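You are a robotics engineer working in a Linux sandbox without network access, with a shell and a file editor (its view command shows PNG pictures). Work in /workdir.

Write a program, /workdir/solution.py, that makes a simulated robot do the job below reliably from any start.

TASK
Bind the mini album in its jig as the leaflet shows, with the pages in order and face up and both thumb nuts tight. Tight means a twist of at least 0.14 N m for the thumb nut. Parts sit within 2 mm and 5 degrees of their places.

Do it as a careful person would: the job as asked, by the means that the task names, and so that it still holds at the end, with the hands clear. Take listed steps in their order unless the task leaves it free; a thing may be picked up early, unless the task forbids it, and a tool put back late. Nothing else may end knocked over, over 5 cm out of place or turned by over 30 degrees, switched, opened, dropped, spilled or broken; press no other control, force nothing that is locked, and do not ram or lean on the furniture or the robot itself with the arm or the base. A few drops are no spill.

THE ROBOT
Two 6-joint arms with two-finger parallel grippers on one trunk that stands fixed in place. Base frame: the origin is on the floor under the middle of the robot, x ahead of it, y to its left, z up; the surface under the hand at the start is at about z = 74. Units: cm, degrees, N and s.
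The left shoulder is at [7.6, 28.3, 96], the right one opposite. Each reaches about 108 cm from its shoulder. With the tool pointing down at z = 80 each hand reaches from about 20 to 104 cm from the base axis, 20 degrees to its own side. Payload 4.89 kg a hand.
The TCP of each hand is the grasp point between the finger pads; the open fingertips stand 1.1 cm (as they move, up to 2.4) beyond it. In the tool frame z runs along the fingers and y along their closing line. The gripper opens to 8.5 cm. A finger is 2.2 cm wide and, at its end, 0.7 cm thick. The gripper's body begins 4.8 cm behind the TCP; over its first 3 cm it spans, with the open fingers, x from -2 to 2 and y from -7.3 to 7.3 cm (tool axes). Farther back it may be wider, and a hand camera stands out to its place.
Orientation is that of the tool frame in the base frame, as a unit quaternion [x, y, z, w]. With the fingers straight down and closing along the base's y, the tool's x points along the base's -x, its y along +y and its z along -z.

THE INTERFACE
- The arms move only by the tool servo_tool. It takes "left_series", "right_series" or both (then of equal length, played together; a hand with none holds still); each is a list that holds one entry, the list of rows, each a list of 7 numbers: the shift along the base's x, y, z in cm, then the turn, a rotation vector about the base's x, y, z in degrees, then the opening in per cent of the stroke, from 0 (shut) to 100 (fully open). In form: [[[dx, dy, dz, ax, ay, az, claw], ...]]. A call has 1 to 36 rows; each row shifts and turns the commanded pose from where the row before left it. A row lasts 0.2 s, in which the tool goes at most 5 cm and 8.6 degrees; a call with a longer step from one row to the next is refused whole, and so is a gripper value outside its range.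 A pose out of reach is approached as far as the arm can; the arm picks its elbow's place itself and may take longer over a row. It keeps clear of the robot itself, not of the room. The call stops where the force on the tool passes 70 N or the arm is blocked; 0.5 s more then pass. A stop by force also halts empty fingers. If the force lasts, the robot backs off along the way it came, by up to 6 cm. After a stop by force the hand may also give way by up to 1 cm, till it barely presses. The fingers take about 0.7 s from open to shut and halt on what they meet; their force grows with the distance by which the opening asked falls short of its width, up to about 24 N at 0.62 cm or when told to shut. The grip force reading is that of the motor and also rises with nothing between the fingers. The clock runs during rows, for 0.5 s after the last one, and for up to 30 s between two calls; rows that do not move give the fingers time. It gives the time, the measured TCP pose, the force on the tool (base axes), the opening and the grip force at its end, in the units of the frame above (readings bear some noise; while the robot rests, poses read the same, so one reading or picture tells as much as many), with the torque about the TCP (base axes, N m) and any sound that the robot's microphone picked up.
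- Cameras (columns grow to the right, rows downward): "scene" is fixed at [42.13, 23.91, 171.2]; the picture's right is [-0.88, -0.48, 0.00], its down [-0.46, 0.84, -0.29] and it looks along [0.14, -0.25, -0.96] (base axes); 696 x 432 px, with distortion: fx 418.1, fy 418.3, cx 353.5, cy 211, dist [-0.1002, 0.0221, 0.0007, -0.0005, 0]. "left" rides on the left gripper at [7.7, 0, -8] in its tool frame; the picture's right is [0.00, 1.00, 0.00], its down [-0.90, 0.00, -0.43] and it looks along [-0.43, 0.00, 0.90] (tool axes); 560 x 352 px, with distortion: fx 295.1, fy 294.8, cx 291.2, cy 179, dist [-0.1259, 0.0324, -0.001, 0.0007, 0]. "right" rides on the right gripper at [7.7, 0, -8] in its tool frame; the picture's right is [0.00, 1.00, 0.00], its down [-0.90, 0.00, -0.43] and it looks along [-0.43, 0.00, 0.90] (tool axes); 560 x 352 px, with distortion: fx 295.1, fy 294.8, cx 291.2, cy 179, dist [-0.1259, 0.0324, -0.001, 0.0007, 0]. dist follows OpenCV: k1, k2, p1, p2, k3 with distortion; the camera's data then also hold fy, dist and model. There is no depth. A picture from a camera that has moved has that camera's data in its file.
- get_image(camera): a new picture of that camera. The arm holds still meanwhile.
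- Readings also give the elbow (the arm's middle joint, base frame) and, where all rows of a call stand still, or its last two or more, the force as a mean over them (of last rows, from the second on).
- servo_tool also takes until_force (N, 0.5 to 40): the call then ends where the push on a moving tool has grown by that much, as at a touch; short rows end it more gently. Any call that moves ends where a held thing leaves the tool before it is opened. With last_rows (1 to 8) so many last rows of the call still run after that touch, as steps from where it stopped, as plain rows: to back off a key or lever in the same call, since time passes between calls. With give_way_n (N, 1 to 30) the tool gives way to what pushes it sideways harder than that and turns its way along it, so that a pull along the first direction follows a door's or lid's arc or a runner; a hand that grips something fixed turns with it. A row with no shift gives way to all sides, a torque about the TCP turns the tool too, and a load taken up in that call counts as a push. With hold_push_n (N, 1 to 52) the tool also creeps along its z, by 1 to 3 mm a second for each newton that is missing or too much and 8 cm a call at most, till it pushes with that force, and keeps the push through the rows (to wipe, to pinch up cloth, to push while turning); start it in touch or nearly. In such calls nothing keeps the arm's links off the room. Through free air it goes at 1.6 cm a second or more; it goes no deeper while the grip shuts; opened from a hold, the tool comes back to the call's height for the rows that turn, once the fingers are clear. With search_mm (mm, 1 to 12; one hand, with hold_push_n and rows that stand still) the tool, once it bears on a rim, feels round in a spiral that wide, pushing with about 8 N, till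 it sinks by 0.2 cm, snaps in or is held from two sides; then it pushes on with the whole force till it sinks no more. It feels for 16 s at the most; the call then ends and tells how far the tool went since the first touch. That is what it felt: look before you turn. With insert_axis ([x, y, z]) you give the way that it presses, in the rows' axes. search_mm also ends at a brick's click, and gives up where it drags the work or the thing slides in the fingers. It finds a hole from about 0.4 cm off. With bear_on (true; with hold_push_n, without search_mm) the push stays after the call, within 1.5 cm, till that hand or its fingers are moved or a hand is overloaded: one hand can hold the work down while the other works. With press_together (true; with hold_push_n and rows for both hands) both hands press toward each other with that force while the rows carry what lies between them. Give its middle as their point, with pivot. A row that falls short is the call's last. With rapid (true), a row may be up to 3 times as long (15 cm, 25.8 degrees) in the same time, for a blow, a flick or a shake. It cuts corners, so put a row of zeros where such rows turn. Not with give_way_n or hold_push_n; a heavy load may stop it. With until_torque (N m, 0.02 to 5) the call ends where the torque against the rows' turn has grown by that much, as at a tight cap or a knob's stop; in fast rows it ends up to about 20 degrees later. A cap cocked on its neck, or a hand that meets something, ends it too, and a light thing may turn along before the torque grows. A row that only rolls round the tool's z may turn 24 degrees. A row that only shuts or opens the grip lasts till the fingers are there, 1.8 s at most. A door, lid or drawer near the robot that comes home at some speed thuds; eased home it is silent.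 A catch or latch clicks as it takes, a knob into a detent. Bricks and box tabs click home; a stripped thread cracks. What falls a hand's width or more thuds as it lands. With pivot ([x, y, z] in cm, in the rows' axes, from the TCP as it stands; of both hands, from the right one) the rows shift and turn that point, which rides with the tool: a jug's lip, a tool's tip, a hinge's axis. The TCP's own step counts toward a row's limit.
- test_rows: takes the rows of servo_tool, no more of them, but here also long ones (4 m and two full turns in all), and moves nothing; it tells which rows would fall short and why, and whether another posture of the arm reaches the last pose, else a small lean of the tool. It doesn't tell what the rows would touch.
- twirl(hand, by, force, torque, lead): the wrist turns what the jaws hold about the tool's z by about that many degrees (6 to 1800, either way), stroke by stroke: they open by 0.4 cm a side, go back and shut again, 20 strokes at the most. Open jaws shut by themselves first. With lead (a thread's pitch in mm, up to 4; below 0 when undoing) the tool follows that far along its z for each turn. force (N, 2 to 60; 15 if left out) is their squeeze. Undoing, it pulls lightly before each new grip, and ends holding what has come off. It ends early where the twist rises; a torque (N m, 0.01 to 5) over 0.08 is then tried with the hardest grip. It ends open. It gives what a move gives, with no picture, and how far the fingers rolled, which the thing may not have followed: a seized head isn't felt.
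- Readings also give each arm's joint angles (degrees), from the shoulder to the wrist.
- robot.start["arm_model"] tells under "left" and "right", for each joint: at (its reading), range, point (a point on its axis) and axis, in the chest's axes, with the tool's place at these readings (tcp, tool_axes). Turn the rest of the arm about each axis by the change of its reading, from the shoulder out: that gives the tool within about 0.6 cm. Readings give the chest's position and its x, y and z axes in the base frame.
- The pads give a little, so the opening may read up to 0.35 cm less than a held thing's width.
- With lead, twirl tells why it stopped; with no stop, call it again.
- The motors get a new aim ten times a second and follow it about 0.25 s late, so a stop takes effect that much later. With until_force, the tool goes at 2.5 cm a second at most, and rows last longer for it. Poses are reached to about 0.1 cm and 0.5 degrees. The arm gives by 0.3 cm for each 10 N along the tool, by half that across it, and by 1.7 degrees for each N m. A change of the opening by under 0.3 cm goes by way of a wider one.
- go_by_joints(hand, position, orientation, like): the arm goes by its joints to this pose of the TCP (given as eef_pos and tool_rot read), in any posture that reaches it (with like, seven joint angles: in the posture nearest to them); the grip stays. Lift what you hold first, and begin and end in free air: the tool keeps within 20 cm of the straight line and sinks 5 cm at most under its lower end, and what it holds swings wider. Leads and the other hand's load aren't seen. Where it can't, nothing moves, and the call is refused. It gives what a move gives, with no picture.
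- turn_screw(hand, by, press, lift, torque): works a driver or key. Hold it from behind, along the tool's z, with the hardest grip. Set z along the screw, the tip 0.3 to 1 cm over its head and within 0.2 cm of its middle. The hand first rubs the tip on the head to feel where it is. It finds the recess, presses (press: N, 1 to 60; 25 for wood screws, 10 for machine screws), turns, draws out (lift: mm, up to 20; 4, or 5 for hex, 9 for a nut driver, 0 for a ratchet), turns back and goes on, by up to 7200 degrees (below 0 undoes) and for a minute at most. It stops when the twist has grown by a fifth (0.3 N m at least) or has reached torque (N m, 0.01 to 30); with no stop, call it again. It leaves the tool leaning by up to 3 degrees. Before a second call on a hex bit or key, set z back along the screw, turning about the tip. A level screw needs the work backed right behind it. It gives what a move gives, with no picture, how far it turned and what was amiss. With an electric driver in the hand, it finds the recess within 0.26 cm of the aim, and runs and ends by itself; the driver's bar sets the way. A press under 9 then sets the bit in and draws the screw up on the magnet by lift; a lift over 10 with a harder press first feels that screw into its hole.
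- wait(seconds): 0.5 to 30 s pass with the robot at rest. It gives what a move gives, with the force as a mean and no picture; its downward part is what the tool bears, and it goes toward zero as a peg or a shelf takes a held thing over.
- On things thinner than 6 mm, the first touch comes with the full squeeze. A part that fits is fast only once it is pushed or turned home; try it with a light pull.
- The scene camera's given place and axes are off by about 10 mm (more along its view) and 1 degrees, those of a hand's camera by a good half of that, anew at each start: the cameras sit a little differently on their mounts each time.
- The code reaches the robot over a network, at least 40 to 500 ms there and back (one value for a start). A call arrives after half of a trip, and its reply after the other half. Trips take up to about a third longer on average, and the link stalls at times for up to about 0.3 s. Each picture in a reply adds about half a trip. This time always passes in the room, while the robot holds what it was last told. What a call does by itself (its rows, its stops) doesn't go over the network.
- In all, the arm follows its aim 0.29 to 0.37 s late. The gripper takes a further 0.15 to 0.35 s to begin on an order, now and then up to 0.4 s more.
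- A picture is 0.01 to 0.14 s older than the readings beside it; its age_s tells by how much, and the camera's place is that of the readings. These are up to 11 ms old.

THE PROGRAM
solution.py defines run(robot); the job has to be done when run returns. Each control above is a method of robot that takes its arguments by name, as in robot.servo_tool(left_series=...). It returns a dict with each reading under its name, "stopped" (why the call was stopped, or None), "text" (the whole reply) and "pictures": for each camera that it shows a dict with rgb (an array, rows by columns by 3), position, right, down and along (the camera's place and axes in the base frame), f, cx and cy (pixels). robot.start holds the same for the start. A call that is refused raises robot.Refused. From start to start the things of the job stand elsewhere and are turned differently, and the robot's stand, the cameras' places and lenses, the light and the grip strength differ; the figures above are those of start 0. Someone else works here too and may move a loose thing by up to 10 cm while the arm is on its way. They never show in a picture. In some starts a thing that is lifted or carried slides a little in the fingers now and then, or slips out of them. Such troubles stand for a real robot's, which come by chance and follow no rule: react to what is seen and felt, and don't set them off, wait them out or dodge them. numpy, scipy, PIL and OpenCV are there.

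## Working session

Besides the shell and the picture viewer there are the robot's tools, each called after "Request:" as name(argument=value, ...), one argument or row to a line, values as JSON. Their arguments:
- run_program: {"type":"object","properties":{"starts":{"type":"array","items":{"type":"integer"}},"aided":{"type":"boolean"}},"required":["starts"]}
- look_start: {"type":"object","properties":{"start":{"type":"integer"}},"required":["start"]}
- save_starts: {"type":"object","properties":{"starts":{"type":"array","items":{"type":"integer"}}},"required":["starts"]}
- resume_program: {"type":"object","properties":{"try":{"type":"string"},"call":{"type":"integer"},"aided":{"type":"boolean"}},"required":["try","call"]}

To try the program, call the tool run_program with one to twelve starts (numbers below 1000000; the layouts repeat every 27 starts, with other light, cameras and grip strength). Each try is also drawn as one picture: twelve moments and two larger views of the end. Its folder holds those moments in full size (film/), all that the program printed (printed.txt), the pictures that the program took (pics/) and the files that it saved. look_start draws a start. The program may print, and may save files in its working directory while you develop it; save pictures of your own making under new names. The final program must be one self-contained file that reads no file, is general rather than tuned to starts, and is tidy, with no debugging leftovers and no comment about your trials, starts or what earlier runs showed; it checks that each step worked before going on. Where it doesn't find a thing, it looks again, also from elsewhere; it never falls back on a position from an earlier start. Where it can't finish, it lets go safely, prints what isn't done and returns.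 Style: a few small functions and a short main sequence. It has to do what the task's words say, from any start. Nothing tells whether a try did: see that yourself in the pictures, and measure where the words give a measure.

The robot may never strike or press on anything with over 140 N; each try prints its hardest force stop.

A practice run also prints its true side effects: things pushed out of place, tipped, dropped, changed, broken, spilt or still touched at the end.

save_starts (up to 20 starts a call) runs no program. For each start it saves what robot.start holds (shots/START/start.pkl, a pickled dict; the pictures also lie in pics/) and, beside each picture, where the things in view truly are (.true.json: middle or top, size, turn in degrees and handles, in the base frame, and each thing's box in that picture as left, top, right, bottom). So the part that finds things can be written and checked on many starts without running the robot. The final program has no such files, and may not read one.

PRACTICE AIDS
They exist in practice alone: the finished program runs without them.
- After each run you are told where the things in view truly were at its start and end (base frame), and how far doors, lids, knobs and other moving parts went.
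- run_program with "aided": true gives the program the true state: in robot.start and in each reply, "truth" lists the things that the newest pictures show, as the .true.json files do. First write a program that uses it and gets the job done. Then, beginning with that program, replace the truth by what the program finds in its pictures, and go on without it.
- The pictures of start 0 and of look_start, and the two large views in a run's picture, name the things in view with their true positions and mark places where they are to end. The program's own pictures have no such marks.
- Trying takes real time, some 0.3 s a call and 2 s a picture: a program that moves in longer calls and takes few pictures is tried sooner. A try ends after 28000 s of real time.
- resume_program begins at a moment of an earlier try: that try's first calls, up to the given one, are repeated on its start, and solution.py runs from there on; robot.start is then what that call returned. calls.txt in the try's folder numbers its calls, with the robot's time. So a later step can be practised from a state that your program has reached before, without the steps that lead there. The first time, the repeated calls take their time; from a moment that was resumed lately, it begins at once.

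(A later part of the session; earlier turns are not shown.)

View /workdir/my/a.png

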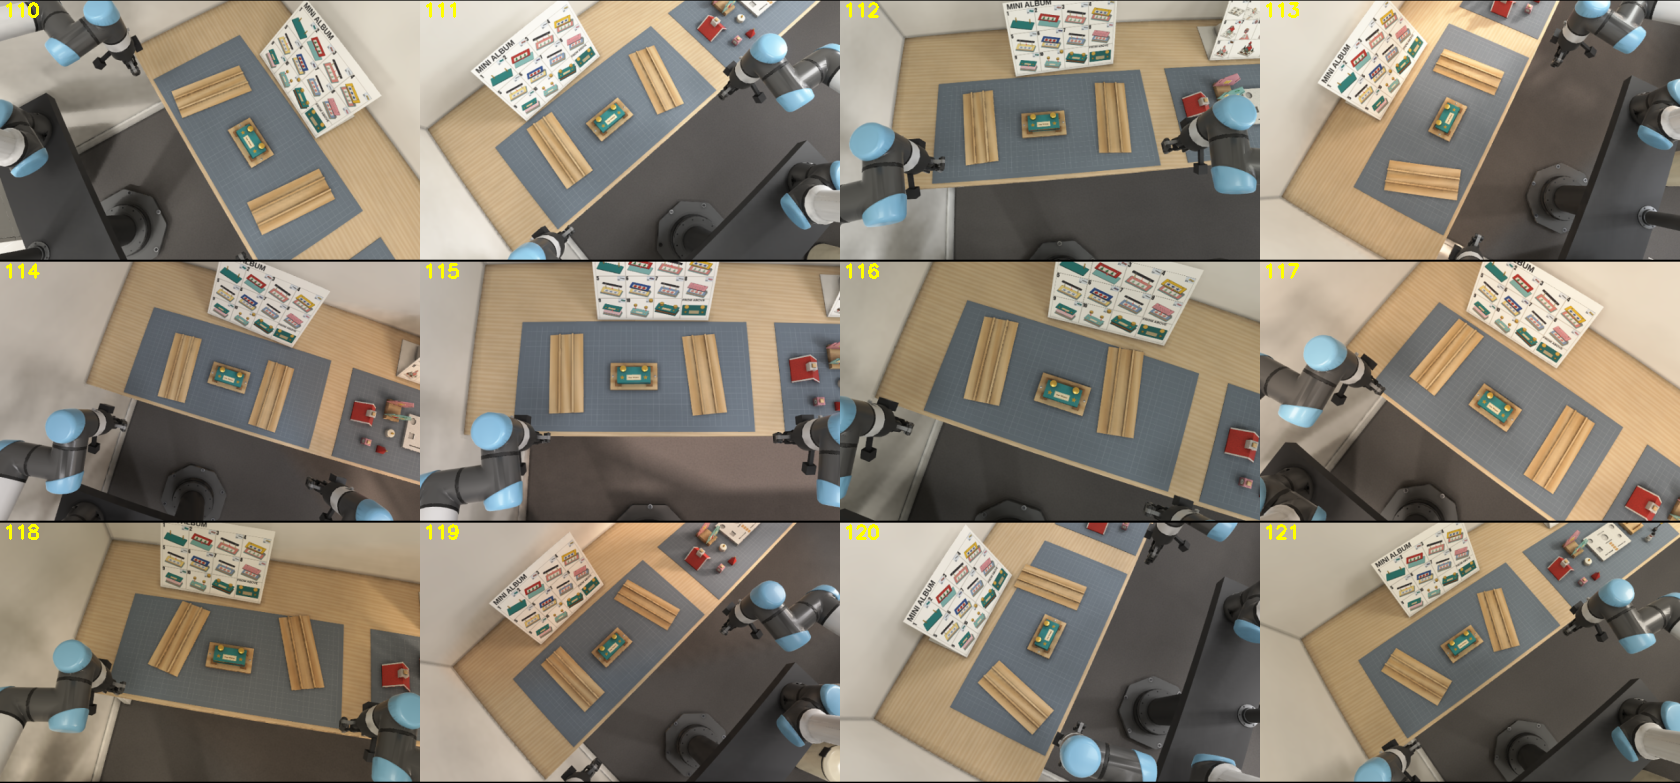

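View /workdir/my/b.png

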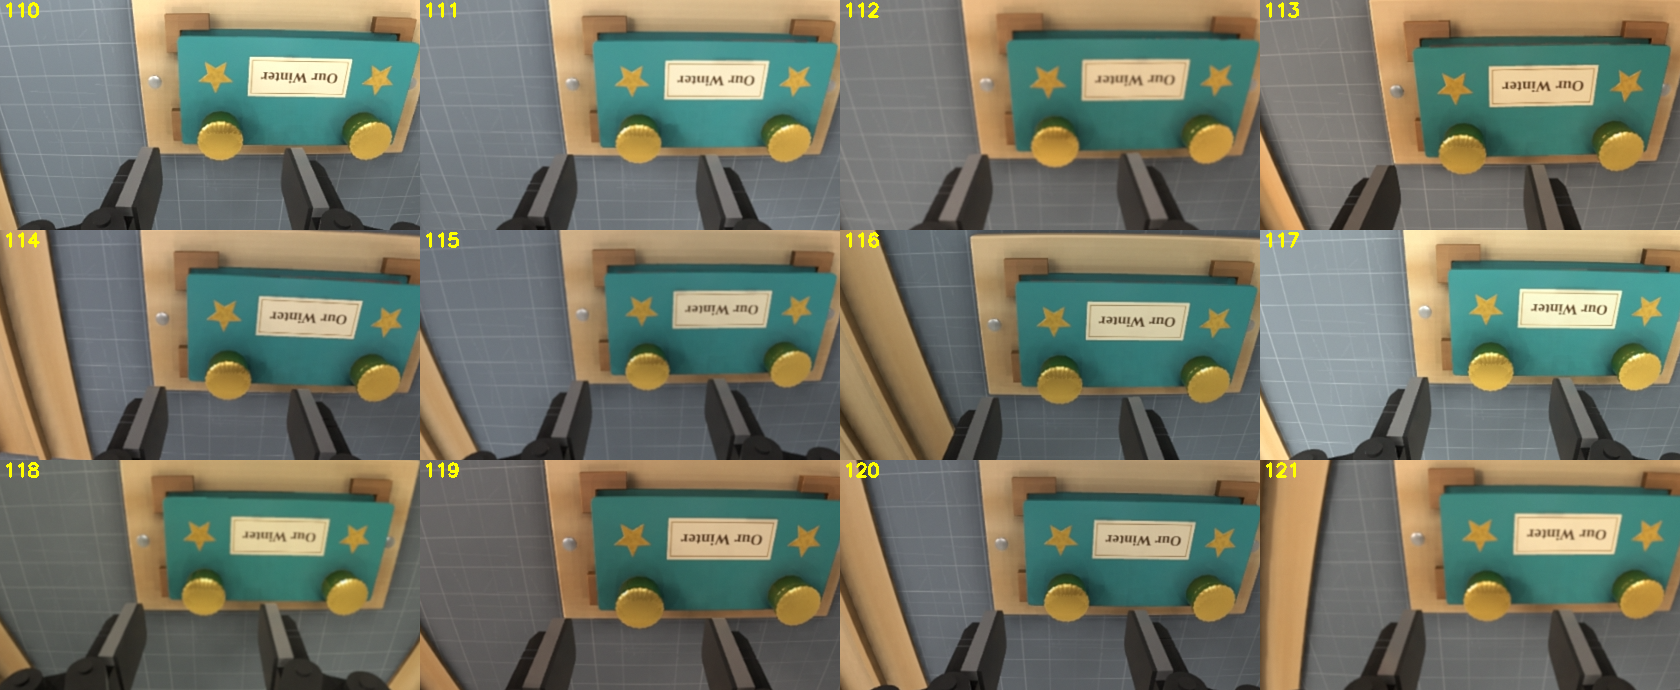

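View /workdir/my/c.png

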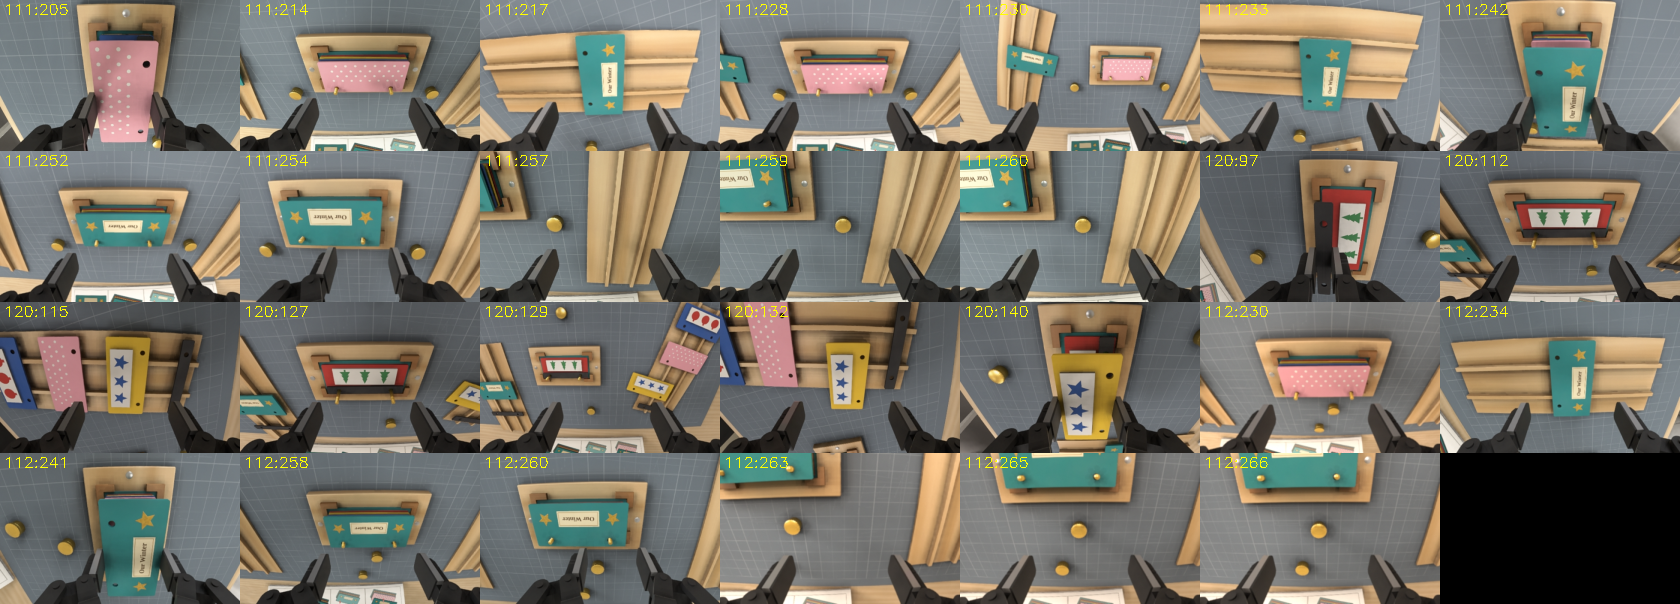

